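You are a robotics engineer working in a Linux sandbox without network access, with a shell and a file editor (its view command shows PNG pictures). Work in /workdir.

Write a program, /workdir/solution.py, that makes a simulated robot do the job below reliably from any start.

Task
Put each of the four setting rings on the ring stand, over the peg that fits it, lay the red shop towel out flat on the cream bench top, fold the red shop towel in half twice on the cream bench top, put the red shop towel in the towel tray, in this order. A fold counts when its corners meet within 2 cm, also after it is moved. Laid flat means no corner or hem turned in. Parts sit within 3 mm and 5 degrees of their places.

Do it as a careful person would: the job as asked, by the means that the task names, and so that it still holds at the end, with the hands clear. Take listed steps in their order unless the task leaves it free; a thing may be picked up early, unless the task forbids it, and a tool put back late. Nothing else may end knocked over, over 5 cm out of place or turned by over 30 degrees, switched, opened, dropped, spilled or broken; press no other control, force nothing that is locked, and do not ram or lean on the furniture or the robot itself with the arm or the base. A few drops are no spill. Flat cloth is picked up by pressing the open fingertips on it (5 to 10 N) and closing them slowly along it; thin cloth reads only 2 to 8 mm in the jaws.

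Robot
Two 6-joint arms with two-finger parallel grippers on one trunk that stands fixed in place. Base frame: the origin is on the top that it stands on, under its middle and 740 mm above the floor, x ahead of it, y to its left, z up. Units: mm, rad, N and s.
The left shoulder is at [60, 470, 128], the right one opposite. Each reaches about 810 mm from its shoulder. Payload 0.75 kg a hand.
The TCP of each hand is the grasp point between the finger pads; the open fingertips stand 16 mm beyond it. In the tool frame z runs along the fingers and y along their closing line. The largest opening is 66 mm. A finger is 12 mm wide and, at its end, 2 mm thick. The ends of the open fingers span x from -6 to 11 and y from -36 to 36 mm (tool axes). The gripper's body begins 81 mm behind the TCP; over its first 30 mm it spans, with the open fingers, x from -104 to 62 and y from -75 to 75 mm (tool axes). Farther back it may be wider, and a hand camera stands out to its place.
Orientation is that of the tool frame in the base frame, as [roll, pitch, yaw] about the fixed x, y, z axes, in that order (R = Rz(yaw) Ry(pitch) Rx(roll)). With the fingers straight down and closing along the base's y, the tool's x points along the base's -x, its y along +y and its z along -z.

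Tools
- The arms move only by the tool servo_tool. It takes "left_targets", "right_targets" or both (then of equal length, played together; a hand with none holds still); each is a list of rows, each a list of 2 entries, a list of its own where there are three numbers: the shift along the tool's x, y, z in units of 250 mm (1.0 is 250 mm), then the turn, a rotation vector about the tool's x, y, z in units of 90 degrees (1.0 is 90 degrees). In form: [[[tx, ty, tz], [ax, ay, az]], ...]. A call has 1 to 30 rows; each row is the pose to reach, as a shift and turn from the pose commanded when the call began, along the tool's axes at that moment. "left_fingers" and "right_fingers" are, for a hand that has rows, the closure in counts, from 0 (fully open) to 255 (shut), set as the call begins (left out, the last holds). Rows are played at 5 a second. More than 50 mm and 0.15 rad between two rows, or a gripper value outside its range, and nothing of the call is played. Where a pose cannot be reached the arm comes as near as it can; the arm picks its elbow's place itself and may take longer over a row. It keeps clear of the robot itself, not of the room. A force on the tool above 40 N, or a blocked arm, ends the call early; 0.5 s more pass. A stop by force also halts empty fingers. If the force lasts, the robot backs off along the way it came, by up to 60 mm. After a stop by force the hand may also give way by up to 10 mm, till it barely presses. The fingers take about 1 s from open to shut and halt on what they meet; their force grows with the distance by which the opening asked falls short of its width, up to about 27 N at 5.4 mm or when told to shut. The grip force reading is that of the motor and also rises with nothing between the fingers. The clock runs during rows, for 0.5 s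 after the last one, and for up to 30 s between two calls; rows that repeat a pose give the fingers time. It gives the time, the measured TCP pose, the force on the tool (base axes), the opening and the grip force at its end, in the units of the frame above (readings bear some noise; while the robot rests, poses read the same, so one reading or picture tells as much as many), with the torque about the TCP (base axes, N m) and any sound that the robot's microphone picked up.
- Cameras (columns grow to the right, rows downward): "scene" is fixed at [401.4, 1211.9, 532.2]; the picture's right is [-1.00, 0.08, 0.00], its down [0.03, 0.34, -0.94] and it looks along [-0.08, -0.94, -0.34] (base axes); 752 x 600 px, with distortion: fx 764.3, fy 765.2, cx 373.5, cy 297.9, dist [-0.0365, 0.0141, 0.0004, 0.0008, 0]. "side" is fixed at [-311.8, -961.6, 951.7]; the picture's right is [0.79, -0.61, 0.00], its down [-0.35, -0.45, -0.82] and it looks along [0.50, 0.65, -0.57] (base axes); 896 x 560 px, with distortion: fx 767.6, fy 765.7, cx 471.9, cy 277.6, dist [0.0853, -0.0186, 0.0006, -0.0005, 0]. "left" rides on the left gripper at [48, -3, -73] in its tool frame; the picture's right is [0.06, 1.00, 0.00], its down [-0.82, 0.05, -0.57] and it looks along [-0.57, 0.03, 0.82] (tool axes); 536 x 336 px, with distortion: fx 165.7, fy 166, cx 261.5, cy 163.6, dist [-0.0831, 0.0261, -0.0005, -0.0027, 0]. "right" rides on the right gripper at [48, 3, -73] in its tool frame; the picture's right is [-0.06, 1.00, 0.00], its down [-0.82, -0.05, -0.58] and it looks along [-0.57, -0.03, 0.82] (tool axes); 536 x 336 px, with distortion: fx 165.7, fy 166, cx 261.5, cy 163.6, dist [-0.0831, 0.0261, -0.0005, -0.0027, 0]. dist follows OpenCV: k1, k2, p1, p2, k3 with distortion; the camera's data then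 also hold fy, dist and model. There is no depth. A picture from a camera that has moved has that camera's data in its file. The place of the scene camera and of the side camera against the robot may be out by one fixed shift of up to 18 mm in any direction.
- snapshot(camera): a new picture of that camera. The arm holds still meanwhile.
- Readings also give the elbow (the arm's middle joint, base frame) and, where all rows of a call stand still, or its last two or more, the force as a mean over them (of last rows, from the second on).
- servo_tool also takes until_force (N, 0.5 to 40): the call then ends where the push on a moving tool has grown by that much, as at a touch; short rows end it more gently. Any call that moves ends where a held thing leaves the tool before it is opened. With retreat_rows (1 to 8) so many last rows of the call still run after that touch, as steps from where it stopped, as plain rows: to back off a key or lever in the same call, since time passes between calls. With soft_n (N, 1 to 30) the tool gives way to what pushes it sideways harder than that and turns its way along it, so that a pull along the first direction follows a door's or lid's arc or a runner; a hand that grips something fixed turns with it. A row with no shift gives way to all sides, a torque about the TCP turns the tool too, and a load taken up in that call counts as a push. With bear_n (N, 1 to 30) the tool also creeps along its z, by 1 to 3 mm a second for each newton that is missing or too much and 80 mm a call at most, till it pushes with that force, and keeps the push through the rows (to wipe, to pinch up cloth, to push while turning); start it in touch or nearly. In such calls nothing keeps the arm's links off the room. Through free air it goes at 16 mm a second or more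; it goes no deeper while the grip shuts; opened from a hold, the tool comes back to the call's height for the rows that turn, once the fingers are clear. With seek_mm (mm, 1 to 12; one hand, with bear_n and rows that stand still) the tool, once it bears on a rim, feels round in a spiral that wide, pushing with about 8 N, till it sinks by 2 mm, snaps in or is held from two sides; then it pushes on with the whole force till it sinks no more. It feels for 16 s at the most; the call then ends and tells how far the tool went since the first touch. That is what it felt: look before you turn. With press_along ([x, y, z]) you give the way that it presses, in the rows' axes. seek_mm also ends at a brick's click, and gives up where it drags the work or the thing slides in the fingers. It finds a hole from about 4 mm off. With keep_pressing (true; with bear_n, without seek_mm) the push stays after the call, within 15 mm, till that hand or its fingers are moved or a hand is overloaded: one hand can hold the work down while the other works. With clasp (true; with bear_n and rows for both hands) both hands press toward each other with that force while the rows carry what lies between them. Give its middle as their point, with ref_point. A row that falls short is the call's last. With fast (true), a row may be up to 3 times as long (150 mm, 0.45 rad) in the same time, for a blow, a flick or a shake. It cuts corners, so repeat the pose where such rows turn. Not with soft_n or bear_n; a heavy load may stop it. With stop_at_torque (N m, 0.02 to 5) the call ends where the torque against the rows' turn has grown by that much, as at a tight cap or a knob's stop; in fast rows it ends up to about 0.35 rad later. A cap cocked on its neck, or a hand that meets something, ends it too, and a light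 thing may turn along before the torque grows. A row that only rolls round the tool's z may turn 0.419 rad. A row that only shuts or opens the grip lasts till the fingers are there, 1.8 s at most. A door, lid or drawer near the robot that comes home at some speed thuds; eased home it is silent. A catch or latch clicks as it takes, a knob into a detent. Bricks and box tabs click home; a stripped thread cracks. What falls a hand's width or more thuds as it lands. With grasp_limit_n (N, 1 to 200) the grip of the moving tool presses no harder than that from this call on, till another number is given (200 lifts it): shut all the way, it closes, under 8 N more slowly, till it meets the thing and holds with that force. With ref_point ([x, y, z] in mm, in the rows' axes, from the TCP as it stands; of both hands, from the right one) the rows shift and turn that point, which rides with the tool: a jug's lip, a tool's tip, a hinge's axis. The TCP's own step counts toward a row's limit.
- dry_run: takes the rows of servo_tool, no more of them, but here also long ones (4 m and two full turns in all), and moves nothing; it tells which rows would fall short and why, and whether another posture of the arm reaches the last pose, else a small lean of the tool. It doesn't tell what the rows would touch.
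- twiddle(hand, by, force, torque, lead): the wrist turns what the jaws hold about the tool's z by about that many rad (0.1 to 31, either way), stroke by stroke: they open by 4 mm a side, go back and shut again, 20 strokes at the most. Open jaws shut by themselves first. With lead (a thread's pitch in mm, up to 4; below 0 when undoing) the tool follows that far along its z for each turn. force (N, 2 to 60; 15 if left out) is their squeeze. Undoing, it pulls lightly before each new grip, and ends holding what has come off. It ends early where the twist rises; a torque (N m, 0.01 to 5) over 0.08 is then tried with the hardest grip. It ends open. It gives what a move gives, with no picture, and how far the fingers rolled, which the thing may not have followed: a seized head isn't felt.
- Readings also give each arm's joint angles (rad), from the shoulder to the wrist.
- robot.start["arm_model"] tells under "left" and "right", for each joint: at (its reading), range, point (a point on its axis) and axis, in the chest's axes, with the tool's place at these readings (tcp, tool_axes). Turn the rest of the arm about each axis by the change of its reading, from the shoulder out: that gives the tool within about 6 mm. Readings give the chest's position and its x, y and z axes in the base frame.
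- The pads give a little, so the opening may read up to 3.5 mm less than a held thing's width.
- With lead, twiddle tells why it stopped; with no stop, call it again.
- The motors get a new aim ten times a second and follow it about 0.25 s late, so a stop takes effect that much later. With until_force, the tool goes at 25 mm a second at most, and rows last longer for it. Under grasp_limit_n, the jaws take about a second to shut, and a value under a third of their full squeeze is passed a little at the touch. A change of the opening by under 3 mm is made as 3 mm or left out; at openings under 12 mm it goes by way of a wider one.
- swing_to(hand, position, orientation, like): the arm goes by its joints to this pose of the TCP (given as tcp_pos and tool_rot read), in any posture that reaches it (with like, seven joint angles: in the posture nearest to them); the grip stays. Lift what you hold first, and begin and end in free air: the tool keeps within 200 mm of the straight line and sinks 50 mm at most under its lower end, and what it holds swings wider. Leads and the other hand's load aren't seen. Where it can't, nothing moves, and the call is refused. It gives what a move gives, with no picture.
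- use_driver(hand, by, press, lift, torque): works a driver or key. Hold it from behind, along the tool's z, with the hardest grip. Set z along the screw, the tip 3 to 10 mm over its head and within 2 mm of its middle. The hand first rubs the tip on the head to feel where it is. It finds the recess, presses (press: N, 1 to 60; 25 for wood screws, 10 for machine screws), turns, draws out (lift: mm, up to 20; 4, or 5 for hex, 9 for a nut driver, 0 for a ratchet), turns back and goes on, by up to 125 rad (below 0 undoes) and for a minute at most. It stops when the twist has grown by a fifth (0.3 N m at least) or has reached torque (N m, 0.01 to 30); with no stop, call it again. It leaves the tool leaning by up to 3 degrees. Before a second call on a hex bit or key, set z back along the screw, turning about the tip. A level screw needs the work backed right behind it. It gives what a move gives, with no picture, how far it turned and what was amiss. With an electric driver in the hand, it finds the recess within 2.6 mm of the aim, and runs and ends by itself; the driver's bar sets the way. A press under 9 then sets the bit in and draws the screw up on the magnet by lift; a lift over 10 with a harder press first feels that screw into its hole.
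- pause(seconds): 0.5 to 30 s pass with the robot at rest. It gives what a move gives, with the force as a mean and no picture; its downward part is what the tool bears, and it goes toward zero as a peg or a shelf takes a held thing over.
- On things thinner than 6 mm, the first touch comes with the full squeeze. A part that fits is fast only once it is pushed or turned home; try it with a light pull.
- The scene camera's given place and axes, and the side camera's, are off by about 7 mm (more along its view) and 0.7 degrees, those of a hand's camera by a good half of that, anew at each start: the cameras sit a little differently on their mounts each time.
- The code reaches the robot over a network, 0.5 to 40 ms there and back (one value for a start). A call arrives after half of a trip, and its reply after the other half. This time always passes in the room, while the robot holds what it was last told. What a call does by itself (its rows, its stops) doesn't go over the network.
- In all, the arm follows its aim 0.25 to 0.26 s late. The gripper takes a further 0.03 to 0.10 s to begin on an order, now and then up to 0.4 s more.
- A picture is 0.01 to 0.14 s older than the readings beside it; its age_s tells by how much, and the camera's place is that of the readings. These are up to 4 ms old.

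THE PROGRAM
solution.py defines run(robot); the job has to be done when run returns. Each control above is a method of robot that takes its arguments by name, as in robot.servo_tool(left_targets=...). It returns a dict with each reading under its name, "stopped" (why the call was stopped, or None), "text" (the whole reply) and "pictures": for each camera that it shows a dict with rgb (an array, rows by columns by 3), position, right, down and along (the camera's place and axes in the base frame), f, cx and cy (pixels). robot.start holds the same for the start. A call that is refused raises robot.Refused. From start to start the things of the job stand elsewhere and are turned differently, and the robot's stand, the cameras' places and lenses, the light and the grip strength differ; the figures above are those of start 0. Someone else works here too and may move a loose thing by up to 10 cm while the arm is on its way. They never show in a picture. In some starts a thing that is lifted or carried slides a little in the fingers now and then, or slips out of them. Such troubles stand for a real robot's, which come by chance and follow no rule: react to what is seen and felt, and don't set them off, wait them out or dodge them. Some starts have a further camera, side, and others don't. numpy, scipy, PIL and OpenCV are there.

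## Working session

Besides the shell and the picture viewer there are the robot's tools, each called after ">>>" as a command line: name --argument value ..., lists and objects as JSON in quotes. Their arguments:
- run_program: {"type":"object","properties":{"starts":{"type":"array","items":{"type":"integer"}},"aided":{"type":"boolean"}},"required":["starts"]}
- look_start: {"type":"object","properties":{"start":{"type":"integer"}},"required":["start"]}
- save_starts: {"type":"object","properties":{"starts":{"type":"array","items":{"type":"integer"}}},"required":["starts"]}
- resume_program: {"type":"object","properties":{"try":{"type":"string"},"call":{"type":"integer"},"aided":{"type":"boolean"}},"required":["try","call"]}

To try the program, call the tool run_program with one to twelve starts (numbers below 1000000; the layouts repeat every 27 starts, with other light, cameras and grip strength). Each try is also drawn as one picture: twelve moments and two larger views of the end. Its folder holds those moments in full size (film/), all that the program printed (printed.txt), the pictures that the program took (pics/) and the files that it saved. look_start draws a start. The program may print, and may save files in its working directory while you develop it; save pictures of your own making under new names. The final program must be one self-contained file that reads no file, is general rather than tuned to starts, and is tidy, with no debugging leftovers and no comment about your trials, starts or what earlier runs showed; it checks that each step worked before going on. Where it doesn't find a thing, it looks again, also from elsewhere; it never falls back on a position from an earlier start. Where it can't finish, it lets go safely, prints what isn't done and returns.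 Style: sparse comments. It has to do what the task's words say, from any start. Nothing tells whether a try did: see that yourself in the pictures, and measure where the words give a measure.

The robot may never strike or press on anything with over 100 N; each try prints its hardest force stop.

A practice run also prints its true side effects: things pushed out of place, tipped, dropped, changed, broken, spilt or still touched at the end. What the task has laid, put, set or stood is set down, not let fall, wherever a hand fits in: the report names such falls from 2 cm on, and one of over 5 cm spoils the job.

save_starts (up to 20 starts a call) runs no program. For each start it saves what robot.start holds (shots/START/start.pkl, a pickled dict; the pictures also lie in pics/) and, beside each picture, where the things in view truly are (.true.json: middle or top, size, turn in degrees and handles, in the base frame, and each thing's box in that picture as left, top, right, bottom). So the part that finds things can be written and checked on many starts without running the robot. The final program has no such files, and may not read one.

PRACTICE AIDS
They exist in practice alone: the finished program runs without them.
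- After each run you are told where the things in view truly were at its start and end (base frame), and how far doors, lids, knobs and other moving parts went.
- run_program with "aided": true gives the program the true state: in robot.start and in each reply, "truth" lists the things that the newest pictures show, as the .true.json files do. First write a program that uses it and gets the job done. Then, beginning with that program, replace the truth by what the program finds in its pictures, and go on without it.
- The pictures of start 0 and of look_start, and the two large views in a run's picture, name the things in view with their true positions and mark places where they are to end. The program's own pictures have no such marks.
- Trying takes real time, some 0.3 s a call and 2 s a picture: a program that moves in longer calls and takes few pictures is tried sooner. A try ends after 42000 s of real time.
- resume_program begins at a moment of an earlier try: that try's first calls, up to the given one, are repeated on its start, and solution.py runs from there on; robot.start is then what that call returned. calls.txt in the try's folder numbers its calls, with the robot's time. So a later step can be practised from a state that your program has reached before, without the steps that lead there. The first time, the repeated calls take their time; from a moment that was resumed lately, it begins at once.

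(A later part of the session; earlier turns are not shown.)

```bash
cd /workdir && ls && ls src dev && wc -l src/*.py && cat src/f_towel.py
```

```text
dev
pics
runs
shots
solution.py
src
src_bak068
src_bak071
src_bak115
src_bak128
src_bak138
start0
dev:
__pycache__
apex.py
bad.py
batch.py
build.py
chain.py
chain2.py
cz.py
dbg.py
dec.py
ed.py
f1.py
f1b.py
f2.py
face.py
fake.py
fit.py
fit2.py
fr.py
go.sh
hem.py
inner.py
k1.py
land.py
last.sh
lay.py
layouts.py
lays.py
lib.py
mont.py
off.py
peeks.py
pinches.py
play.py
play2.py
q.py
r.sh
raw.py
res.sh
rot2.py
see.sh
seq.py
sfm.py
shear.py
sol.py
stk.py
stk2.py
t1.py
t10.py
t11.py
t12.py
t13.py
t2.py
t3.py
t4.py
t5.py
t6.py
t7.py
t8.py
t9.py
trace.py
trans.py
trans2.py
unf.py
unf2.py
vis.py
x_c1.py
x_c10.py
x_c11.py
x_c12.py
x_c2.py
x_c3.py
x_c4.py
x_c5.py
x_c6.py
x_c7.py
x_c8.py
x_c9.py
x_cal.py
x_e1.py
x_e10.py
x_e2.py
x_e3.py
x_e4.py
x_e5.py
x_e6.py
x_e7.py
x_e8.py
x_e9.py
x_f1.py
x_f2.py
x_f3.py
x_f4.py
x_f5.py
x_f6.py
x_full.py
x_g1.py
x_g2.py
x_g3.py
x_g4.py
x_g5.py
x_k1.py
x_k2.py
x_k3.py
x_k4.py
x_l1.py
x_m1.py
x_q.py
x_r1.py
x_r2.py
x_set.py
x_t1.py
x_tmp.py
x_w1.py
x_w2.py
x_w3.py
x_w4.py
xlib.py
xlib_old.py
zoom.py

src:
a_core.py
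b_calib.py
c_scene.py
d_rings.py
e_shape.py
f_towel.py
g_job.py
   539 src/a_core.py
   116 src/b_calib.py
   317 src/c_scene.py
   345 src/d_rings.py
   159 src/e_shape.py
   592 src/f_towel.py
    45 src/g_job.py
  2113 total
# ---------------------------------------------------------------- the towel

AHEAD, LEFT = np.eye(2)
SIGN = {"left": 1.0, "right": -1.0}
OTHER = {"left": "right", "right": "left"}
FACING = {h: -SIGN[h] * np.pi / 2 for h in HANDS}
EAR = 48.0
FAR = 520.0
PATIENCE = 9000.0


class Towel:
    """Spreads the towel by its corners, then folds it by lifting each fold line and laying it down."""

    def __init__(self, rig, world):
        self.rig, self.world, self.arms = rig, world, rig.arms
        self.held, self.folds, self.stowed = set(), None, False

    @property
    def place(self):
        """The middle of the working area, beside the tray."""
        return np.array([280.0, max(35.0, self.world.tray[1] + 321.5)])

    @property
    def tray_hand(self):
        return min(HANDS, key=lambda h: self.arms[h].span(self.world.tray))

    # ---- looking

    def look(self, centre, hands=HANDS, back=215.0, height=225.0, z=2.0, within=np.inf):
        """The outline from beside and above; again from elsewhere if the fingers hide some of it."""
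        views, x = [], centre[0]
        for _ in range(3):
            goals = {}
            for h in hands:
                point = np.array([np.clip(x, 150, 480), np.clip(centre[1] + SIGN[h] * back, -600, 600)])
                heading = FACING[h] if SIGN[h] * point[1] < 330 else self.arms[h].outward(centre)
                goals[h] = reaching(self.arms[h], at(point, height), attitude(heading, -0.45))
            self.rig.travel(goals, floor=CLEAR, widths={h: OPEN for h in hands})
            views += [self.rig.look(h) for h in hands]
            shape = Shape(views, self.world, z)
            hidden = shape.hidden[shape.hidden[:, 0] < within, 0]
            if len(hidden) < 3:
                break
            x += 0.6 * (hidden[np.abs(hidden - x).argmax()] - x)
        return shape

    def look_closely(self, shape):
        """The outline again, with each corner seen from right above."""
        views = list(shape.views)
        for x in (-1, 1):
            spots = {h: shape.extreme(unit([x, SIGN[h]])) + [8 * x, 22 * SIGN[h]] for h in HANDS}
            self.rig.move({h: reaching(self.arms[h], at(p, 115), attitude(FACING[h], -0.1)) for h, p in spots.items()}, 42)
            views += [self.rig.look(h) for h in HANDS]
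        shape = Shape(views, self.world)  #DBG
        dbg_blunt(shape)  #DBG
        return shape  #DBG
        return Shape(views, self.world)

    def search(self):
        self.park(HANDS)
        try:
            return Shape(survey(self.rig), self.world, 10.0)
        except Lost:
            return Shape(survey(self.rig, rise=-40), self.world, 10.0)

    def find(self, centre, **view):
        """Look where the towel should be, or else everywhere."""
        try:
            shape = self.look(centre, **view)
            return shape if len(shape.hidden) < 40 else self.search()
        except Lost:
            return self.search()

    def park(self, hands):
        self.rig.travel({h: self.arms[h].rest for h in hands}, floor=CLEAR, rest=0)

    # ---- taking hold and letting go

    def room(self, T, width):
        return self.world.gap(carry(T, hand_points(width)), ["towel"]).min()

    def can_pinch(self, hand, T, width, other=None):
        return (self.arms[hand].reaches(T, 588) and self.room(T, width) > 7
                and (other is None or hand_gap(T, other) > 15))

    def single_pinch(self, hand, point, heading, width, turns=(0.0,)):
        """The most upright pose at that point with both fingertips level, and its cost."""
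        arm, other = self.arms[hand], self.arms[OTHER[hand]].true if self.held else None
        options = [(2 * abs(lean) + abs(turn) + 0.15 * abs(wrap(heading + turn + flip - arm.outward(point))),
                    heading + turn + flip, lean)
                   for turn in turns for flip in (0, np.pi) for lean in (0, 0.12, -0.12, 0.25, -0.25, 0.4, 0.55, 0.7)]
        for cost, turned, lean in sorted(options):
            T = tip_pose(at(point, 0), attitude(turned, lean))
            if self.can_pinch(hand, T, width, other):
                return cost, T
        return np.inf, None

    def pair_pinch(self, a, b, width, first=None):
        """Poses for both hands at two points, closing across the line between them; `first` stands upright at a."""
        options = []
        for points in [{h: a, OTHER[h]: b} for h in HANDS if first in (None, h)]:
            line = unit(points["right"] - points["left"])
            if line[1] > 0.45:
                continue
            choices = {}
            for h in HANDS:
                poses = [((5 if h == first else 1) * (abs(lean) + 3 * lean ** 2) + 0.2 * flip / np.pi,
                          tip_pose(at(points[h], 0), attitude(bearing(SIGN[h] * line) + flip, lean)))
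                         for flip in (0, np.pi) for lean in (0, 0.1, -0.1, 0.2, -0.2, 0.3, -0.3, 0.4, -0.4, 0.5, 0.6)]
                choices[h] = [(cost + 0.01 * max(self.arms[h].stretch(T) - 570, 0), T)
                              for cost, T in poses if self.can_pinch(h, T, width)]
            options += [(c + d, A, B) for c, A in choices["left"] for d, B in choices["right"]]
        for _, A, B in sorted(options, key=lambda option: option[0]):
            if hand_gap(A, B) > 18:
                return {"left": A, "right": B}
        return None

    def aside(self, hand, T):
        """The same attitude, higher and on that arm's own side."""
        return self.rig.raised(self.arms[hand], shifted(T, at(SIGN[hand] * 90 * LEFT, 0)), 110)

    def bear(self, widths, force, rows, slides=None, **options):
        """Push down while the fingers go to these widths and the hands slide that far."""
        down = unit(np.sum([-self.arms[h].true[2, :3] for h in widths], 0))
        paths = {h: [arm.joints(shifted(arm.tool(arm.command), at((k + 1) / rows * slides[h], 0) if slides else 0))
                     for k in range(rows)] for h, arm in self.arms.items() if h in widths}
        self.rig.send(paths, widths, bear_n=force, press_along=down.tolist(), **options)

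    def hover(self, poses, width, high, force=5.0):
        rig, opening = self.rig, dict(zip(poses, np.broadcast_to(width, len(poses))))
        above = {h: rig.raised(self.arms[h], T, T[2, 3] + high + 40) for h, T in poses.items()}
        if len(poses) == 2:
            rig.travel({h: self.aside(h, T) for h, T in poses.items()}, floor=110, widths=opening, rest=0)
            rig.move({h: [rig.raised(self.arms[h], T, 75), T] for h, T in above.items()}, rest=0)
        else:
            rig.travel(above, floor=CLEAR, widths=opening, rest=0)
        # a soft arm creeps outward as it presses
        rig.move({h: shifted(T, at((1 - 0.3 * force) * way(self.arms[h].outward(T[:3, 3])), high + 1))
                  for h, T in poses.items()}, step=6, rest=2)
        dbg_pinch('hover', rig, poses)  #DBG

    def gather(self, poses, width, force, high=3.0, least=1.5, most=OPEN):
        """Press the open fingertips on the cloth and shut them along it."""
        rig, opening = self.rig, dict(zip(poses, np.broadcast_to(width, len(poses))))
        self.hover(poses, width, high, force)
        self.held |= set(poses)
        self.bear(opening, force, 8)
        dbg_pinch('pressed', rig, poses)  #DBG
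        self.bear({h: 0 for h in poses}, force, 2)
        dbg_pinch('shut', rig, poses)  #DBG
        if not all(least <= self.arms[h].width <= most for h in poses):
            self.bear(opening, force, 4)
            self.withdraw(poses)
            raise Missed("the fingers didn't catch the towel")
        for h in poses:
            rig.get_in_step(h, shifted(poses[h], 14 * UP))

    def withdraw(self, hands):
        self.held -= set(hands)
        rig, goals = self.rig, {}
        for h in hands:
            T = self.arms[h].true
            clear = shifted(T, 45 * unit(UP - T[:3, 2]))
            goals[h] = [rig.raised(self.arms[h], T, clear[2, 3]) if not self.arms[h].reaches(clear) else clear]
        rig.move(goals, step=10, rest=0)
        if len(goals) == 2:
            rig.move({h: self.aside(h, g[0]) for h, g in goals.items()}, rest=0)

    def release(self, hands, width=24.0):
        self.rig.grip({h: width for h in hands}, rows=3)
        self.withdraw(hands)

    def lowest(self, hand, xy, R):
        """How far down the fingertips can go there."""
        return next((z for z in (14.0, 35.0) if self.room(reaching(self.arms[hand], at(xy, z), R), 40) > 12), 58.0)

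    def last_held(self, shape):
        return np.mean([self.arms[h].true[:2, 3] for h in self.held], 0) if self.held else shape.centre

    def let_go(self):
        """After trouble: lower what is still held and open both hands."""
        hands, goals = sorted(self.held), {}
        for h in hands:
            arm, point = self.arms[h], tip_of(self.arms[h].true)
            R = attitude(bearing(-arm.true[:2, 0]))
            goals[h] = reaching(arm, at(point, min(point[2], self.lowest(h, point, R))), R)
        for step in (lambda: self.rig.move(goals, step=20), lambda: self.release(hands, 40)) if hands else ():
            try:
                step()
            except Trouble as trouble:
                dbg('TROUBLE in let_go', trouble)  #DBG
                self.rig.pause()
        self.held = set()

    def sweep(self, origins, attitudes, direction, path, step=20.0):
        """Carry the hands in step through distances along a direction and heights."""
        path = list(path)
        self.rig.move({h: [reaching(self.arms[h], at(p + s * direction, z), attitudes[h]) for s, z in path]
                       for h, p in origins.items()}, step=step)

    def abreast(self, x, apart):
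        return {h: np.array([x, self.place[1] + SIGN[h] * apart / 2]) for h in HANDS}

    def lift_route(self, hand, goals, height, R, turn=0.0):
        """Up and over to the goals, the hands keeping their distance; this one turns so far and ends in attitude R."""
        arm = self.arms[hand]
        first = np.mean([tip_of(self.arms[h].true)[:2] for h in goals], 0)
        last, start = np.mean(list(goals.values()), 0), tip_of(arm.true)
        spoke, unturned = start[:2] - first, pose(0, rot_z(-turn) @ R)
        swing = wrap(bearing(goals[hand] - last) - bearing(spoke))
        return [reaching(arm, at(first + t * (last - first) + rot_z(t * swing)[:2, :2] @ spoke, max(start[2], z * height)),
                         rot_z(t * turn) @ blend(arm.true, unturned, t)[:3, :3])
                for t, z in ((0.02, 0.25), (0.15, 0.55), (0.3, 0.75), (0.45, 0.87), (0.6, 0.94), (0.8, 0.98), (1, 1))]

    def hoist(self, origins, direction, path, turn):
        """Lift to the start of a path, turning the hands as nearly by `turn` as the rest of it allows."""
        starts = {h: p + path[0][0] * direction for h, p in origins.items()}
        choices = {h: [] for h in starts}
        for h, off, lean in itertools.product(starts, np.arange(-21, 22) * 0.3, (0.0, 0.3, 0.55)):
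            arm = self.arms[h]
            if abs(turn + off) > 4.8:
                continue
            R = attitude(bearing(-arm.true[:2, 0]) + turn + off, lean, FACING[h])
            route = self.lift_route(h, starts, path[0][1], R, turn + off)
            route += [reaching(arm, at(origins[h] + s * direction, max(z, 58)), R) for s, z in path[1:]]
            if arm.can_follow([arm.true] + route[1:]) and min(self.room(T, 10) for T in route[1:]) > 8:
                twist = abs(off) if len(starts) == 2 else abs(wrap(off)) + 0.05 * abs(turn + off)
                choices[h].append((twist + lean, R, route))
        for choice in sorted(itertools.product(*choices.values()), key=lambda c: sum(hand[0] for hand in c))[:400]:
            costs, attitudes, routes = zip(*choice)
            if len(routes) == 1 or min(map(hand_gap, *routes)) > 12:
                dbg('  hoist', turn, np.array(costs))  #DBG
                self.rig.move({h: route[:1 - len(path)] for h, route in zip(starts, routes)}, step=25)
                return dict(zip(starts, attitudes))
        raise Trouble("no room to lift the towel")

    def between(self):
        return tip_of(self.arms["left"].true) - tip_of(self.arms["right"].true)

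    def hoist_abreast(self, x, direction, path):
        """Lift with both hands, the line between them along y; gives their attitudes and their distance."""
        apart, turn = norm(self.between()), wrap(np.pi / 2 - bearing(self.between()))
        return self.hoist(self.abreast(x, apart), direction, path, turn), apart

    def fling(self, ends, attitudes, direction, path, low=None):
        """Land the towel with a swing, as a hem that comes straight down tucks under; then draw it out."""
        self.rig.pause(1.0)
        self.rig.follow({h: [self.arms[h].joints(reaching(self.arms[h], at(p + s * direction, z), attitudes[h]))
                             for s, z in path[1:]] for h, p in ends.items()}, fast=True)
        dbg('  flung', len(path), [tip_of(self.arms[h].true).round() for h in ends], STATE['t'] - STATE['t0'])  #DBG
        dbg_snap('flung')  #DBG
        low = low or max(self.lowest(h, ends[h], attitudes[h]) for h in ends)
        self.sweep(ends, attitudes, direction, [(-20, max(low, 36)), (0, low)], 25)

    def stretch(self):
        """Draw the hands apart until the towel is taut between them."""
        for _ in range(8):
            before = norm(self.between())
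            if before > 300:
                break
            self.rig.move({h: shifted(arm.true, at(12 * SIGN[h] * LEFT, 0)) for h, arm in self.arms.items()}, step=6)
            dbg('  stretch', '-', before, norm(self.between()), [a.force for a in self.arms.values()])  #DBG
< truncated lines 415-466 >
...uckled and lay it down at its full length."""
        end, path = {hand: self.abreast(FAR, 90.0)[hand]}, [(-300, 330), (-170, 230), (-20, 50), (0, 20)]
        self.sweep(end, self.hoist(end, AHEAD, path, 0.0), AHEAD, path[1:], 35)

    def unfurl(self, shape, attempt):
        """Hang the towel by two opposite corners and lay it down again, its hems trailing."""
        holder, out = self.take_outermost(shape, attempt)
        self.trail(holder, out)
        free = OTHER[holder]
        for attempt in range(4):
            shape = self.look(self.place + [60, 0], [free], 190, within=FAR - 130)
            if not attempt and shape.extreme(-AHEAD)[0] > FAR - 235:
                dbg('OP redraw')  #DBG
                self.park([free])
                self.draw_out(holder)
                shape = self.look(self.place + [60, 0], [free], 190, within=FAR - 130)
            try:
                self.take(self.tip_grips(free, shape, shape.extreme(-AHEAD), attempt, self.arms[holder].true[:2, 3]))
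                break
            except Missed:
                if attempt == 3:
                    raise
        attitudes, _ = self.hoist_abreast(470.0, AHEAD, swing(230) + [(0, 0)])
        apart = self.stretch()
        dbg_snap('hang2')  #DBG
        self.fling(self.abreast(470.0, apart), attitudes, AHEAD, swing(230))
        self.release(HANDS, 40)

    def hem_grips(self, shape, suspect, width, inset, ear):
        """Poses near both ends of what looks most like a hem, and its way out."""
        def merit(hem):
            return min(hem.length, SIDE) - 3 * hem.bow - 40 * max(hem.out @ suspect, 0) + 20 * abs(hem.out[0])

        for hem in sorted(shape.straights(), key=merit, reverse=True):
            spots = np.array([hem.point(s, inset) for s in np.linspace(ear, hem.length - ear, 80)])
            spots = spots[shape.depth(spots - width / 2 * hem.out) > 12]
            poses = self.pair_pinch(spots[0], spots[-1], width) if len(spots) > 50 else None
            dbg('  hem', hem.start, 'length', hem.length, 'bow', hem.bow, 'out', hem.out, merit(hem), poses is not None)  #DBG
            if poses is not None:
                return poses, hem.out
        return None, None

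    def lay_by_hem(self, poses, out, width, inset):
        """Lift the towel by one hem and draw it out toward `out`, turned along x; gives the way it went."""
        self.gather(poses, width, 8)
        direction = AHEAD * np.sign(across(out) @ self.between()[:2])
        end, path = 512.0 if direction[0] > 0 else 155.0, swing(SIDE - inset - 15)
        attitudes, apart = self.hoist_abreast(end, direction, path + [(0, 0)])
        dbg_snap('hang3')  #DBG
        self.fling(self.abreast(end, apart), attitudes, direction, path, 9)
        self.smooth_off(width, direction)
        return direction

    def fingertip(self, hand, start, slide, heading, width=0.0):
        """A pose at `start` from which the hand can slide that far."""
        end = max(start, start + slide, key=lambda p: norm(p - self.place))
        T = self.single_pinch(hand, end, heading, width, (0.0, 0.4, -0.4, 0.8, -0.8))[1]
        if T is None:
            raise Trouble("a corner of the towel is out of reach")
        return shifted(T, at(start - end, 0))

    def square(self, shape):
        """Slide two opposite corners to where they belong."""
        middle = shape.corners.mean(0)
        centre, outs = np.clip(middle, self.place - [25, 12], self.place + [110, 25]), np.sign(shape.corners - middle)
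        slides = centre + (SIDE / 2 + 2) * outs - shape.corners
        spots = shape.corners - 24 * unit(shape.corners - middle)
        k = np.sum((slides * outs).reshape(2, 2, 2), (0, 2)).argmax()
        ends = dict(zip(HANDS, sorted((k, k + 2), key=lambda j: -outs[j, 1])))
        dbg('OP square', slides[list(ends.values())].round().tolist())  #DBG
        self.hover({h: self.fingertip(h, spots[j], slides[j], self.arms[h].outward(spots[j])) for h, j in ends.items()}, 0, 4)
        shut, rows = dict.fromkeys(HANDS, 0), int(norm(slides[[k, k + 2]]).max() / 7) + 3
        self.bear(shut, 5, 6)
        self.bear(shut, 5, rows, {h: slides[j] + 4 * unit(slides[j]) for h, j in ends.items()})
        return centre

    def tidy(self, shape):
        """Square an open towel up; gives its outline and whether it now lies flat."""
        for step in range(4):
            shape = self.look_closely(shape)
            blunt, skewed = shape.blunt().max(), abs(shape.skew()) > 4.5 or abs(shape.side(AHEAD).out[1]) > 0.045
            flat = blunt < SHARP and shape.is_folded(0)
            if flat and not skewed or step == 3 or blunt > SHARP + 1.5 or shape.area < 0.93:
                return shape, flat
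            try:
                centre = self.square(shape)
            except Trouble as trouble:
                dbg('TROUBLE', trouble)  #DBG
                self.rig.pause()
                return self.find(shape.centre), False
            dbg_keep(self, 'tidy')  #DBG
            shape = self.find(centre)

    def spread(self, shape):
        """Gives the towel's outline once it lies flat."""
        suspect, laid, misses, stalls, best = np.zeros(2), False, 0, 0, 0.0
        laid = STATE.get('laid')  #DBG
        while self.rig.time < PATIENCE:
            dbg('spread', 0, 'area', shape.area, shape.measure())  #DBG
            if shape.area > (0.94 if laid else 0.98) and abs(shape.side(AHEAD).out[1]) < 0.35 and not misses:
                shape, flat = self.tidy(shape)
                if flat:
                    return shape
                if laid and shape.blunt().max() > SHARP:
                    suspect = 2 * unit(shape.corners[shape.blunt().argmax()] - shape.centre)
            stalls, best = (0, shape.area) if shape.area > best + 0.04 else (stalls + 1, best)
            width = 38 + 6 * min(misses, 2)
            inset = width / 2 + 4
            poses, out = None, None
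            if shape.area > 0.45 and stalls < (9 if shape.area > 0.75 else 1):
                poses, out = self.hem_grips(shape, suspect, width, inset, 20 + 7 * (misses % 3))
            try:
                if np.mean(self.over_tray(shape.inside) > 0) > 0.2:
                    self.fetch(shape)
                    centre, best = self.place + [140, 0], 0.0
                elif poses is not None:
                    # what has curled under does so again, unless the towel is turned over
                    over = laid and shape.area > 0.8
                    dbg('OP ' + ('flip' if over else 'plain'))  #DBG
                    suspect = self.lay_by_hem(poses, -out if over else out, width, inset)
                    centre, laid = self.place + [60 + 75 * suspect[0], 0], not over
                else:
                    self.unfurl(shape, misses)
                    suspect, laid, centre, best = AHEAD, False, self.place + [100, 0], 0.0
                misses = 0
            except Trouble as trouble:
                dbg('TROUBLE', trouble)  #DBG
                misses += isinstance(trouble, Missed)
                stalls -= isinstance(trouble, Missed) and misses < 3
                centre = self.last_held(shape)
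                self.let_go()
            dbg_keep(self, 'spread')  #DBG
            shape = self.inspect(centre, 0)
        raise Trouble("the towel doesn't lie flat")

    # ---- folding

    def pinch_fold(self, ends, width, force, high, least, first=None):
        poses = self.pair_pinch(*ends, np.max(width), first)
        if poses is None:
            raise Trouble("the fold line is out of reach")
        self.gather(poses, width, force, high, least, 7.2)
        return poses

    def grip_deeper(self, hand, poses):
        """Raise a ridge and take it again lower down, so that the inner layer is held too."""
        self.rig.move({h: shifted(T, 24 * UP) for h, T in poses.items()}, step=10)
        dbg_stack('raised', self)  #DBG
        self.rig.grip({hand: 30}, rows=2)
        self.rig.move({hand: shifted(poses[hand], 10 * UP)}, step=8)
        self.rig.grip({hand: 0}, rows=2)
        dbg_stack('again', self)  #DBG
        [self.rig.look(h) for h in HANDS]  #DBG
        if min(arm.width for arm in self.arms.values()) < 1.5:
            raise Missed("the fingers didn't catch the fold")

    def land_fold(self, ends, attitudes, direction, tilted, higher=()):
        """Swing a hanging fold out behind and lay it down; the tilted fingers point along it."""
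        def routes(path):
            return {h: [reaching(arm, at(ends[h] + s * direction, z + 14 * (h in higher and z > 30)),
                                 rot(0.4 * min(h in tilted, -s / 140) * at(across(direction), 0)) @ attitudes[h])
                        for s, z in path] for h, arm in self.arms.items()}

        self.rig.move(routes(DRAPE[:1]), step=18)
        self.rig.pause(0.7)
        dbg_snap('hang5')  #DBG
        if higher: dbg_stack('carried', self)  #DBG
        self.rig.follow({h: list(map(self.arms[h].joints, route)) for h, route in routes(DRAPE[1:-2]).items()}, fast=True)
        self.rig.move(routes(DRAPE[-2:]), step=18)
        self.release(HANDS)

    def first_fold(self, shape, misses):
        self.pinch_fold([shape.side(d * LEFT).middle(16) - 4 * AHEAD for d in (1, -1)], 44 + 2 * misses, 8 + misses, 3, 1.0)
        attitudes, apart = self.hoist_abreast(358.0, AHEAD, DRAPE)
        self.land_fold(self.abreast(358.0, apart), attitudes, AHEAD, HANDS)
        return self.place + 10 * AHEAD

    def second_fold(self, shape, misses):
        hand, other, edge, crease = self.tray_hand, OTHER[self.tray_hand], shape.side(-AHEAD), shape.side(AHEAD)
        direction = unit(edge.point(edge.length - 25, 0) - edge.point(25, 0))
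        # the half that comes to lie below loses some length in the bend
        inward, near = across(direction), edge.middle(21) - 7 * direction
        far = near + inward * ((crease.middle(10) - near) @ inward)
        widths = np.array([46 if h == hand else 48 for h in HANDS])
        dbg_stack('before', self, direction)  #DBG
        poses = self.pinch_fold((near, far), widths + misses, 8 + misses, 4, 1.5, hand)
        self.grip_deeper(hand, poses)
        starts, attitudes = {hand: near, other: far + 5 * inward}, {h: T[:3, :3] for h, T in poses.items()}
        self.rig.move({h: [reaching(self.arms[h], at(p, z + 14 * (h == other)), attitudes[h]) for z in (40, 100, 165)]
                       for h, p in starts.items()}, step=18)
        travel = ((self.place - near) @ direction + 30) * direction
        self.land_fold({h: p + travel for h, p in starts.items()}, attitudes, direction, [other], [other])
        dbg_stack('released', self)  #DBG
        return shape.centre + travel - 75 * direction

    # ---- the tray

    def check_tray(self):
        rig, world, hand = self.rig, self.world, self.tray_hand
        rig.make_room(hand)
        rig.travel({hand: look_pose(self.arms[hand], at(world.tray, 0), 230)}, floor=CLEAR, widths={hand: OPEN})
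        place, agree, share = fit_outline([rig.look(hand)], tray_outline, world.tray, (5, 5, 0.1), (14, 7, 3))
        dbg('tray', place - world.tray, agree, share)  #DBG
        if agree > 15 and share > 0.4:
            world.tray = place
        elif "tray" in look_around(rig, world):
            raise Lost("can't find the towel tray")

    def over_tray(self, xy):
        """How far inside the tray's rim."""
        return -box_gap(at(xy, 0), self.world.tray, TRAY_HALF, 1e3)

    def stow(self, shape, misses):
        """Take the folded towel by its last crease and draw it over the rim into the tray."""
        self.check_tray()
        hand, tray, crease, width = self.tray_hand, self.world.tray, shape.side(-LEFT), 28 + 5 * misses
        T = self.single_pinch(hand, crease.middle(3 + 4 * misses), bearing(crease.along), width)[1]
        if T is None:
            raise Trouble("the folded towel is out of reach")
        # a narrow bite with the outer finger on the bench doesn't pull the top layer back
        first = tip_of(T)[:2]
        self.gather({hand: tip_pose(at(first, 0), rot((0.25, 0.1, 0, 0)[misses] * at(crease.along, 0)) @ T[:3, :3])}, width, 7, 6)
        dbg_snap('pinched')  #DBG
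        direction = max(way(tray[2] + np.arange(4) * np.pi / 2), key=lambda d: d @ crease.out)
        R = rot_z(bearing(direction) - bearing(crease.out)) @ attitude(bearing(-T[:2, 0]))
        rim = tray[:2] - (TRAY_HALF[0] + 25) * direction
        self.rig.move({hand: [reaching(self.arms[hand], at(first + t * (rim - first), z), blend(T, pose(0, R), t)[:3, :3])
                              for t, z in ((0.2, 45), (0.6, 68), (1, 75))]}, step=14)
        self.sweep({hand: tray[:2]}, {hand: R}, direction, [(-20, 75), (30, 50), (76, 20)], 14)
        self.release([hand])
        dbg_stack('stowed', self)  #DBG
        return tray[:2]

    def fetch(self, shape):
        """Take the towel off the tray again."""
        hand, inside = self.tray_hand, self.over_tray(shape.inside)
        best = np.minimum(shape.depth(shape.inside[::9]), np.abs(inside[::9]) - 20).argmax()
        spot = shape.inside[::9][best]
        heading = self.arms[hand].outward(spot)
        self.park([OTHER[hand]])
        self.gather({hand: reaching(self.arms[hand], at(spot, 4), attitude(heading))}, 50, 9, 14)
        self.trail(hand, AHEAD)
        self.release([hand], 40)

    # ---- step by step

    def inspect(self, centre, folds):
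        if self.over_tray(centre) > -30:
            self.park([OTHER[self.tray_hand]])
            return self.find(centre, hands=[self.tray_hand], back=-45, z=9)
        return self.find(centre, back=195, height=170, z=5) if folds >= 2 else self.find(centre)

    def finish(self):
        """After each step the outline tells whether to go on, to try again or to begin anew."""
        shape, misses = self.search(), 0
        while self.rig.time < PATIENCE + 500:
            if self.folds is None:
                shape, self.folds, misses = self.spread(shape), 0, 0
                dbg_stage(self, 'flat', shape)  #DBG
            try:
                centre = (self.first_fold, self.second_fold, self.stow)[self.folds](shape, misses)
                aim, misses = self.folds + 1, misses + 1
            except Trouble as trouble:
                dbg('TROUBLE', trouble)  #DBG
                centre = self.last_held(shape)
                aim, misses = self.folds, misses + 1
                self.let_go()
            shape = self.inspect(centre, aim)
            dbg_stage(self, 'step%d' % aim, shape)  #DBG
            inside = self.over_tray(shape.rim)
            if self.folds == 2 and shape.is_folded(2) and inside.min() > 0:
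                self.stowed = True
                return
            if self.folds < 2 and aim > self.folds and shape.is_folded(aim):
                self.folds, misses = aim, 0
            elif misses > 3 or inside.max() > 0 or not shape.is_folded(self.folds):
                self.folds = None
        raise Trouble("the towel doesn't stay neatly folded")
```

```bash
cd /workdir && cat src/e_shape.py && cat src/g_job.py
```

```text
# ---------------------------------------------------------------- the towel's outline

SIDE = 308.0
WHOLE, HALF = (294, 323), (142, 169)
SHARP = 7.0


class Shape:
    """The towel as seen from above, with the four-cornered figure that fits it best."""

    def __init__(self, views, world, z=2.0):
        grid = Grid(world.low, world.high, 1.5)
        points, total, weights = grid.points(z), 0.0, 1e-12
        for view in views:
            tone = view.sample(view.unhidden(0.5), points, np.nan)
            weight = np.isfinite(tone[..., 0]) * (view.eye[2] / norm(points - view.eye)) ** 10 / view.eye[2] ** 2
            total, weights = total + np.nan_to_num(tone) * weight[..., None], weights + weight
        mask = largest(grow(grow(is_red(total / weights[..., None]), 2), -2))
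        if mask.sum() * grid.cell ** 2 < 4000:
            raise Lost("can't see the towel")
        rim = max(cv2.findContours(mask.astype(np.uint8), cv2.RETR_EXTERNAL, cv2.CHAIN_APPROX_NONE)[0], key=len)
        self.rim = grid.place(rim[:, 0, ::-1])
        self.views, self.grid, self.mask = views, grid, grid.polygon(self.rim)
        self.hidden = self.rim[grid.value(grow(weights < 1e-11, 3), self.rim) > 0.5]
        self.inside = grid.xy[self.mask]
        self.centre, self.area = self.inside.mean(0), len(self.inside) * (grid.cell / SIDE) ** 2
        turn = rectangle_of(grid, self.mask)[0][2]
        self.corners = np.array([self.extreme(way(turn + (k + 0.5) * np.pi / 2)) for k in range(4)])
        self.sides = [Side(self.rim, self.corners[k - 1], self.corners[k]) for k in range(4)]
        dbg_shape(self, total / weights[..., None])  #DBG

    def extreme(self, direction):
        reach = self.rim @ direction
        return self.rim[reach > reach.max() - 1.2].mean(0) + 2 * direction

    def side(self, direction):
        return max(self.sides, key=lambda side: side.out @ direction)

    def straights(self):
        """Fairly straight stretches of the outline that are no longer than a hem."""
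        bends = np.vstack([cv2.approxPolyDP(self.rim.astype(np.float32), 5, True)[:, 0], self.corners])
        sides = [Side(self.rim, a, b) for a, b in itertools.permutations(bends, 2) if 205 < norm(a - b) < SIDE + 20]
        return [side for side in sides if side.bow < 22 and np.ptp(side.s[np.abs(side.t) < 22]) < SIDE + 30]

    def depth(self, xy):
        inner = cv2.distanceTransform(self.mask.astype(np.uint8), cv2.DIST_L2, 5) * self.grid.cell
        return self.grid.value(inner, xy)

    def beside(self, tip, turn, ear, width):
        """A spot just inside the outline, `ear` from a tip going one way round, and the way out there."""
        rim = np.roll(self.rim, -norm(self.rim - tip).argmin(), 0)[::turn]
        first, last = [np.argmax(norm(rim - tip) > ear + d * width / 2) for d in (-1, 1)]
        ends, out = rim[[first, last]], across(unit(rim[last] - rim[first]))
        spots = [(self.depth(ends - inset * d).min(), ends.mean(0) - inset * d, d)
                 for d in (out, -out) for inset in (6, 10, 14)]
        return max(spots, key=lambda spot: spot[0])

    def box(self):
        """Where the lines of the four sides meet."""
        lines = [side.line() for side in self.sides]
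        return np.array([np.linalg.lstsq([a[:2], b[:2]], [a[2], b[2]], rcond=None)[0]
                         for a, b in zip(lines, lines[1:] + lines[:1])])

    def measure(self):
        """The lengths of the sides, the most that a corner lacks and the most that a side strays."""
        box = self.box()
        lacks = max(norm(self.rim - corner).min() for corner in box)
        strays = max(Side(self.rim, box[k - 1], box[k]).bow for k in range(4))
        return norm(box - np.roll(box, 1, 0)), lacks, strays

    def blunt(self, depth=28.0):
        """About how much is missing from the tip of each corner."""
        depths = [(corner - self.inside) @ unit(corner - self.centre) for corner in self.corners]
        return np.array([np.sqrt(np.sum(d < d.min() + depth)) * self.grid.cell - depth for d in depths])

    def skew(self):
        """How far two opposite sides are shifted against each other."""
        first, second = norm(self.corners[:2] - self.corners[2:])
        return (first - second) / np.sqrt(2)

    def is_folded(self, folds):
        """Whether this is the neat outline of the towel folded so many times."""
        lengths, lacks, strays = self.measure()
        low, high = np.transpose([HALF] * 2 * folds + [WHOLE] * (4 - 2 * folds))
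        return np.all((np.sort(lengths) > low) & (np.sort(lengths) < high)) and max(lacks, strays) < (11, 12.5, 12.5)[folds]


class Side:
    """A stretch of the outline between two corners, counterclockwise."""

    def __init__(self, rim, start, end):
        self.start, self.length, self.along = start, norm(end - start), unit(end - start)
        self.out = -across(self.along)
        self.s, self.t = (rim - start) @ self.along, (rim - start) @ self.out
        self.bow = max(abs(self.offset(s)) for s in np.linspace(0.04, 0.96, 24) * self.length)

    def offset(self, s):
        near = np.abs(self.s - s) < 2
        return self.t[near].max() if near.any() else -SIDE

    def line(self):
        """Outward normal and offset of the line along the middle of this stretch."""
        s = np.linspace(0.15, 0.85, 20) * self.length
        slope, offset = np.polyfit(s, [self.offset(k) for k in s], 1)
        normal = unit(self.out - slope * self.along)
        return np.r_[normal, normal @ (self.start + offset * self.out)]

    def point(self, s, inset):
        t = np.median([self.offset(s + d) for d in (-14, -7, 0, 7, 14)])
        return self.start + s * self.along + (t - inset) * self.out

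    def middle(self, inset):
        """Halfway between the neighbouring sides."""
        s = self.s[(self.t < -10) & (self.t > -45)]
        ends = [part for part in (s[s < self.length / 4], s[s > self.length * 3 / 4]) if len(part)]
        return self.point(np.mean([np.median(e) for e in ends]) if len(ends) == 2 else self.length / 2, inset)


# middle and half size of the parts of a hand, in its tool frame
HAND_BOXES = np.array([[0, 0, -7, 9, 40, 23], [0, 0, -55, 20, 60, 26], [0, 0, -96, 35, 75, 15],
                       [-62, 0, -115, 63, 25, 35], [32, 0, -90, 32, 20, 25], [0, 0, -185, 42, 42, 75]], float)
HAND_CLOUD = np.vstack([box[:3] + box[3:] * list(itertools.product((-1, 0, 1), repeat=3)) for box in HAND_BOXES])


def hand_gap(A, B):
    """Room between two hands."""
    clouds = np.vstack([carry(invert(A) @ B, HAND_CLOUD), carry(invert(B) @ A, HAND_CLOUD)])
    return solid_gap(np.abs(clouds[:, None] - HAND_BOXES[:, :3]) - HAND_BOXES[:, 3:]).min()


def tip_pose(point, R):
    return pose(np.asarray(point, float) - TIP * R[:, 2], R)


def tip_of(T):
    return carry(T, [0, 0, TIP])


def reaching(arm, point, R):
    """The fingertips at a point, leaning out from the shoulder as far as reach demands."""
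    axis = at(across(way(arm.outward(point))), 0)
    for lean in np.arange(0, 1.5, 0.02):
        T = tip_pose(point, rot(-lean * axis) @ R)
        if arm.stretch(T) < 580:
            break
    return T


# distances and heights that swing a hanging fold out and bring it down with its lower end dragging
DRAPE = [(-190, 160), (-260, 160), (-160, 115), (-90, 80), (-45, 55), (-12, 30), (0, 14)]


def swing(length):
    """Distances and heights, one a row, that swing so long a cloth out behind and bring it down aslant."""
    top = length + 45
    out = [(s, top) for s in (-55, -120, -220, -320)[int(length < 300):]]
    return out + [(-215, top - 0.28 * length), (-190, top - 0.28 * length - min(125, 0.5 * length))]




# ---------------------------------------------------------------- the job

def get_bearings(rig, world):
    for rise in (0, -40, 30):
        views = survey(rig, rise)
        if calibrate(rig.arms, views):
            missing = world.read(views)
            dbg('missing', missing)  #DBG
            if not {"bench", "tray", "stand"} & set(missing):
                return
    raise Trouble("can't make out the bench, the ring stand and the towel tray")


def left_undone(world, towel):
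    steps = [("the %s ring on its peg" % name, i in world.seated) for i, name in enumerate(RINGS)]
    steps += [("the towel laid flat", towel.folds is not None), ("the towel folded twice", towel.folds == 2),
              ("the towel in the tray", towel.stowed)]
    return [step for step, done in steps if not done]


def run(robot):
    robot = dbg_begin(robot)  #DBG
    rig = Rig(robot)
    world = World(rig.arms)
    rings, towel = Rings(rig, world), Towel(rig, world)

    def work():
        get_bearings(rig, world)
        rings.seat_all()
        dbg_keep(towel, 'rings', rings)  #DBG
        rings.move_aside(at(towel.place - [10, 0], 0), np.array([280, 235]))
        dbg_keep(towel, 'aside', rings)  #DBG
        towel.finish()

    for step in (work, rings.free_hand, towel.let_go, rings.put_back, lambda: towel.park(HANDS)):
        try:
            step()
        except Trouble as trouble:
            dbg('FAILED', trouble)  #DBG
            print("Stopped:", trouble)
    undone = left_undone(world, towel)
    dbg_end(world, rings, undone)  #DBG
    print("Not done: " + ", ".join(undone) if undone else "Done.")
```

```bash
cd /workdir && sed -n 228,300p src/f_towel.py; cat dev/x_w4.py; cat dev/x_full.py; cat dev/build.py; cat dev/go.sh
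```

```text
                twist = abs(off) if len(starts) == 2 else abs(wrap(off)) + 0.05 * abs(turn + off)
                choices[h].append((twist + lean, R, route))
        for choice in sorted(itertools.product(*choices.values()), key=lambda c: sum(hand[0] for hand in c))[:400]:
            costs, attitudes, routes = zip(*choice)
            if len(routes) == 1 or min(map(hand_gap, *routes)) > 12:
                dbg('  hoist', turn, np.array(costs))  #DBG
                self.rig.move({h: route[:1 - len(path)] for h, route in zip(starts, routes)}, step=25)
                return dict(zip(starts, attitudes))
        raise Trouble("no room to lift the towel")

    def between(self):
        return tip_of(self.arms["left"].true) - tip_of(self.arms["right"].true)

    def hoist_abreast(self, x, direction, path):
        """Lift with both hands, the line between them along y; gives their attitudes and their distance."""
        apart, turn = norm(self.between()), wrap(np.pi / 2 - bearing(self.between()))
        return self.hoist(self.abreast(x, apart), direction, path, turn), apart

    def fling(self, ends, attitudes, direction, path, low=None):
        """Land the towel with a swing, as a hem that comes straight down tucks under; then draw it out."""
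        self.rig.pause(1.0)
        self.rig.follow({h: [self.arms[h].joints(reaching(self.arms[h], at(p + s * direction, z), attitudes[h]))
                             for s, z in path[1:]] for h, p in ends.items()}, fast=True)
        dbg('  flung', len(path), [tip_of(self.arms[h].true).round() for h in ends], STATE['t'] - STATE['t0'])  #DBG
        dbg_snap('flung')  #DBG
        low = low or max(self.lowest(h, ends[h], attitudes[h]) for h in ends)
        self.sweep(ends, attitudes, direction, [(-20, max(low, 36)), (0, low)], 25)

    def stretch(self):
        """Draw the hands apart until the towel is taut between them."""
        for _ in range(8):
            before = norm(self.between())
            if before > 300:
                break
            self.rig.move({h: shifted(arm.true, at(12 * SIGN[h] * LEFT, 0)) for h, arm in self.arms.items()}, step=6)
            dbg('  stretch', '-', before, norm(self.between()), [a.force for a in self.arms.values()])  #DBG
            if norm(self.between()) - before < 19.5:
                break
        return norm(self.between()) - 4

    def smooth_off(self, width, direction):
        """Open on the bench, which flattens the pinch, and draw the slack out from behind it."""
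        opening = {h: width + 2 for h in HANDS}
        self.bear({h: 0 for h in HANDS}, 5, 5)
        self.bear(opening, 5, 5)
        self.bear(opening, 4, 6, {h: 26 * direction + 5 * SIGN[h] * LEFT for h in HANDS})
        self.withdraw(HANDS)

    # ---- spreading

    def tip_grips(self, hand, shape, tip, attempt, toward=None):
        """Ways to pinch the hem beside a tip; after two misses, with one finger on the bench."""
        for turn, (extra, ear) in itertools.product((1, -1), enumerate((EAR, EAR + 22, EAR + 52))):
            width = 44 + 10 * (attempt % 2)
            depth, spot, out = shape.beside(tip, turn, ear + width / 2 - 22, width)
            if attempt < 2:
                cost, T = self.single_pinch(hand, spot, bearing(out), width, (0.0, 0.25, -0.25))
            else:
                cost, T = self.single_pinch(hand, spot + 6 * out, bearing(across(out)), width, (0.0, 0.4, -0.4))
            cost += 1.5 * extra + 0.2 * max(9 - depth, 0) + (0 if toward is None else 0.015 * norm(spot - toward))
            if T is not None:
                yield cost, hand, T, width, out

    def take(self, grips):
        """Pinch in the best of these ways; gives the hand and the way out of the cloth there."""
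        grips = list(grips)
        if not grips:
            raise Trouble("the towel is out of reach")
        _, hand, T, width, out = min(grips, key=lambda grip: grip[0])
        if not self.held:
            self.park([OTHER[hand]])
        self.gather({hand: T}, width, 8, high=6)
        return hand, out
_inspect=Towel.inspect; _finish=Towel.finish
def peek(T,s,h):
    p=s.extreme(unit([-1,1])); arm=T.arms[h]; n=0
    for point,z,hd,lean in ((s.centre+[0,25*SIGN[h]],75,FACING[h] if h=='left' else arm.outward(p),-0.25),(p+[-10,10],35,-0.8,-0.1),(p+[-22,22],22 if h=='left' else 45,-0.8,0.55)):
        G=tip_pose(at(point,z),attitude(hd,lean))
        if arm.reaches(G,595) and T.room(G,66)>6:
            T.rig.travel({h:G},floor=70); v=T.rig.look(h); dbg('PEEK',n,h,p.round())
        n+=1
    T.withdraw([h])
def _spy(s,c,f):
    if STATE['t']>LIMIT and not f: raise Trouble('time')
    r=_inspect(s,c,f)
    if 0:
        try: peek(s,r,'left')
        except Trouble as e: dbg('peek',e)
    return r
def _again(s):
    while 1:
        _finish(s); dbg('FINISHED')
        if STATE['t']>LIMIT-150: return
        s.folds=None
Towel.inspect=_spy; Towel.finish=_again; LIMIT=380
def run0(robot):
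    T=quick(robot)
    try: T.finish(); dbg('END done')
    except Trouble as e: dbg('FAILED',e)
_inspect=Towel.inspect; _finish=Towel.finish
def _spy(s,c,f):
    if STATE['t']>LIMIT and not f: raise Trouble('time')
    return _inspect(s,c,f)
def _again(s):
    while 1:
        _finish(s); dbg('FINISHED')
        if STATE['t']>LIMIT-150: return
        s.folds=None
Towel.inspect=_spy; Towel.finish=_again; LIMIT=1300
if 'start' in os.getcwd():
    EAR=[48,75][VARIANT()%2]
    if VARIANT()//2%2: NIP.update(t2=0.5,tf=0.3,end=30)
import sys,glob,re
final='--final' in sys.argv
extra=[a for a in sys.argv[1:] if not a.startswith('--')]
src=''.join(open(f).read() for f in sorted(glob.glob('/workdir/src/[a-y]_*.py')))
if final:
    src=''.join(l for l in src.splitlines(True) if '#DBG' not in l)
    src=src.rstrip()+'\n'
else:
    src=src.replace('import itertools\n',"import sys; sys.path.insert(0,'/workdir/dev')\nfrom dbg import *\nimport itertools\n",1)
    open('/workdir/dev/sol.py','w').write(src)
    for e in extra: src+='\n'+open(e).read()
open('/workdir/solution.py','w').write(src)
#!/bin/bash
cd /workdir/dev; cat xlib.py $1 > /tmp/x.py; python3 build.py /tmp/x.py; cd /tmp; python3 -c "import sys; sys.path.insert(0,'/workdir'); import solution"
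```

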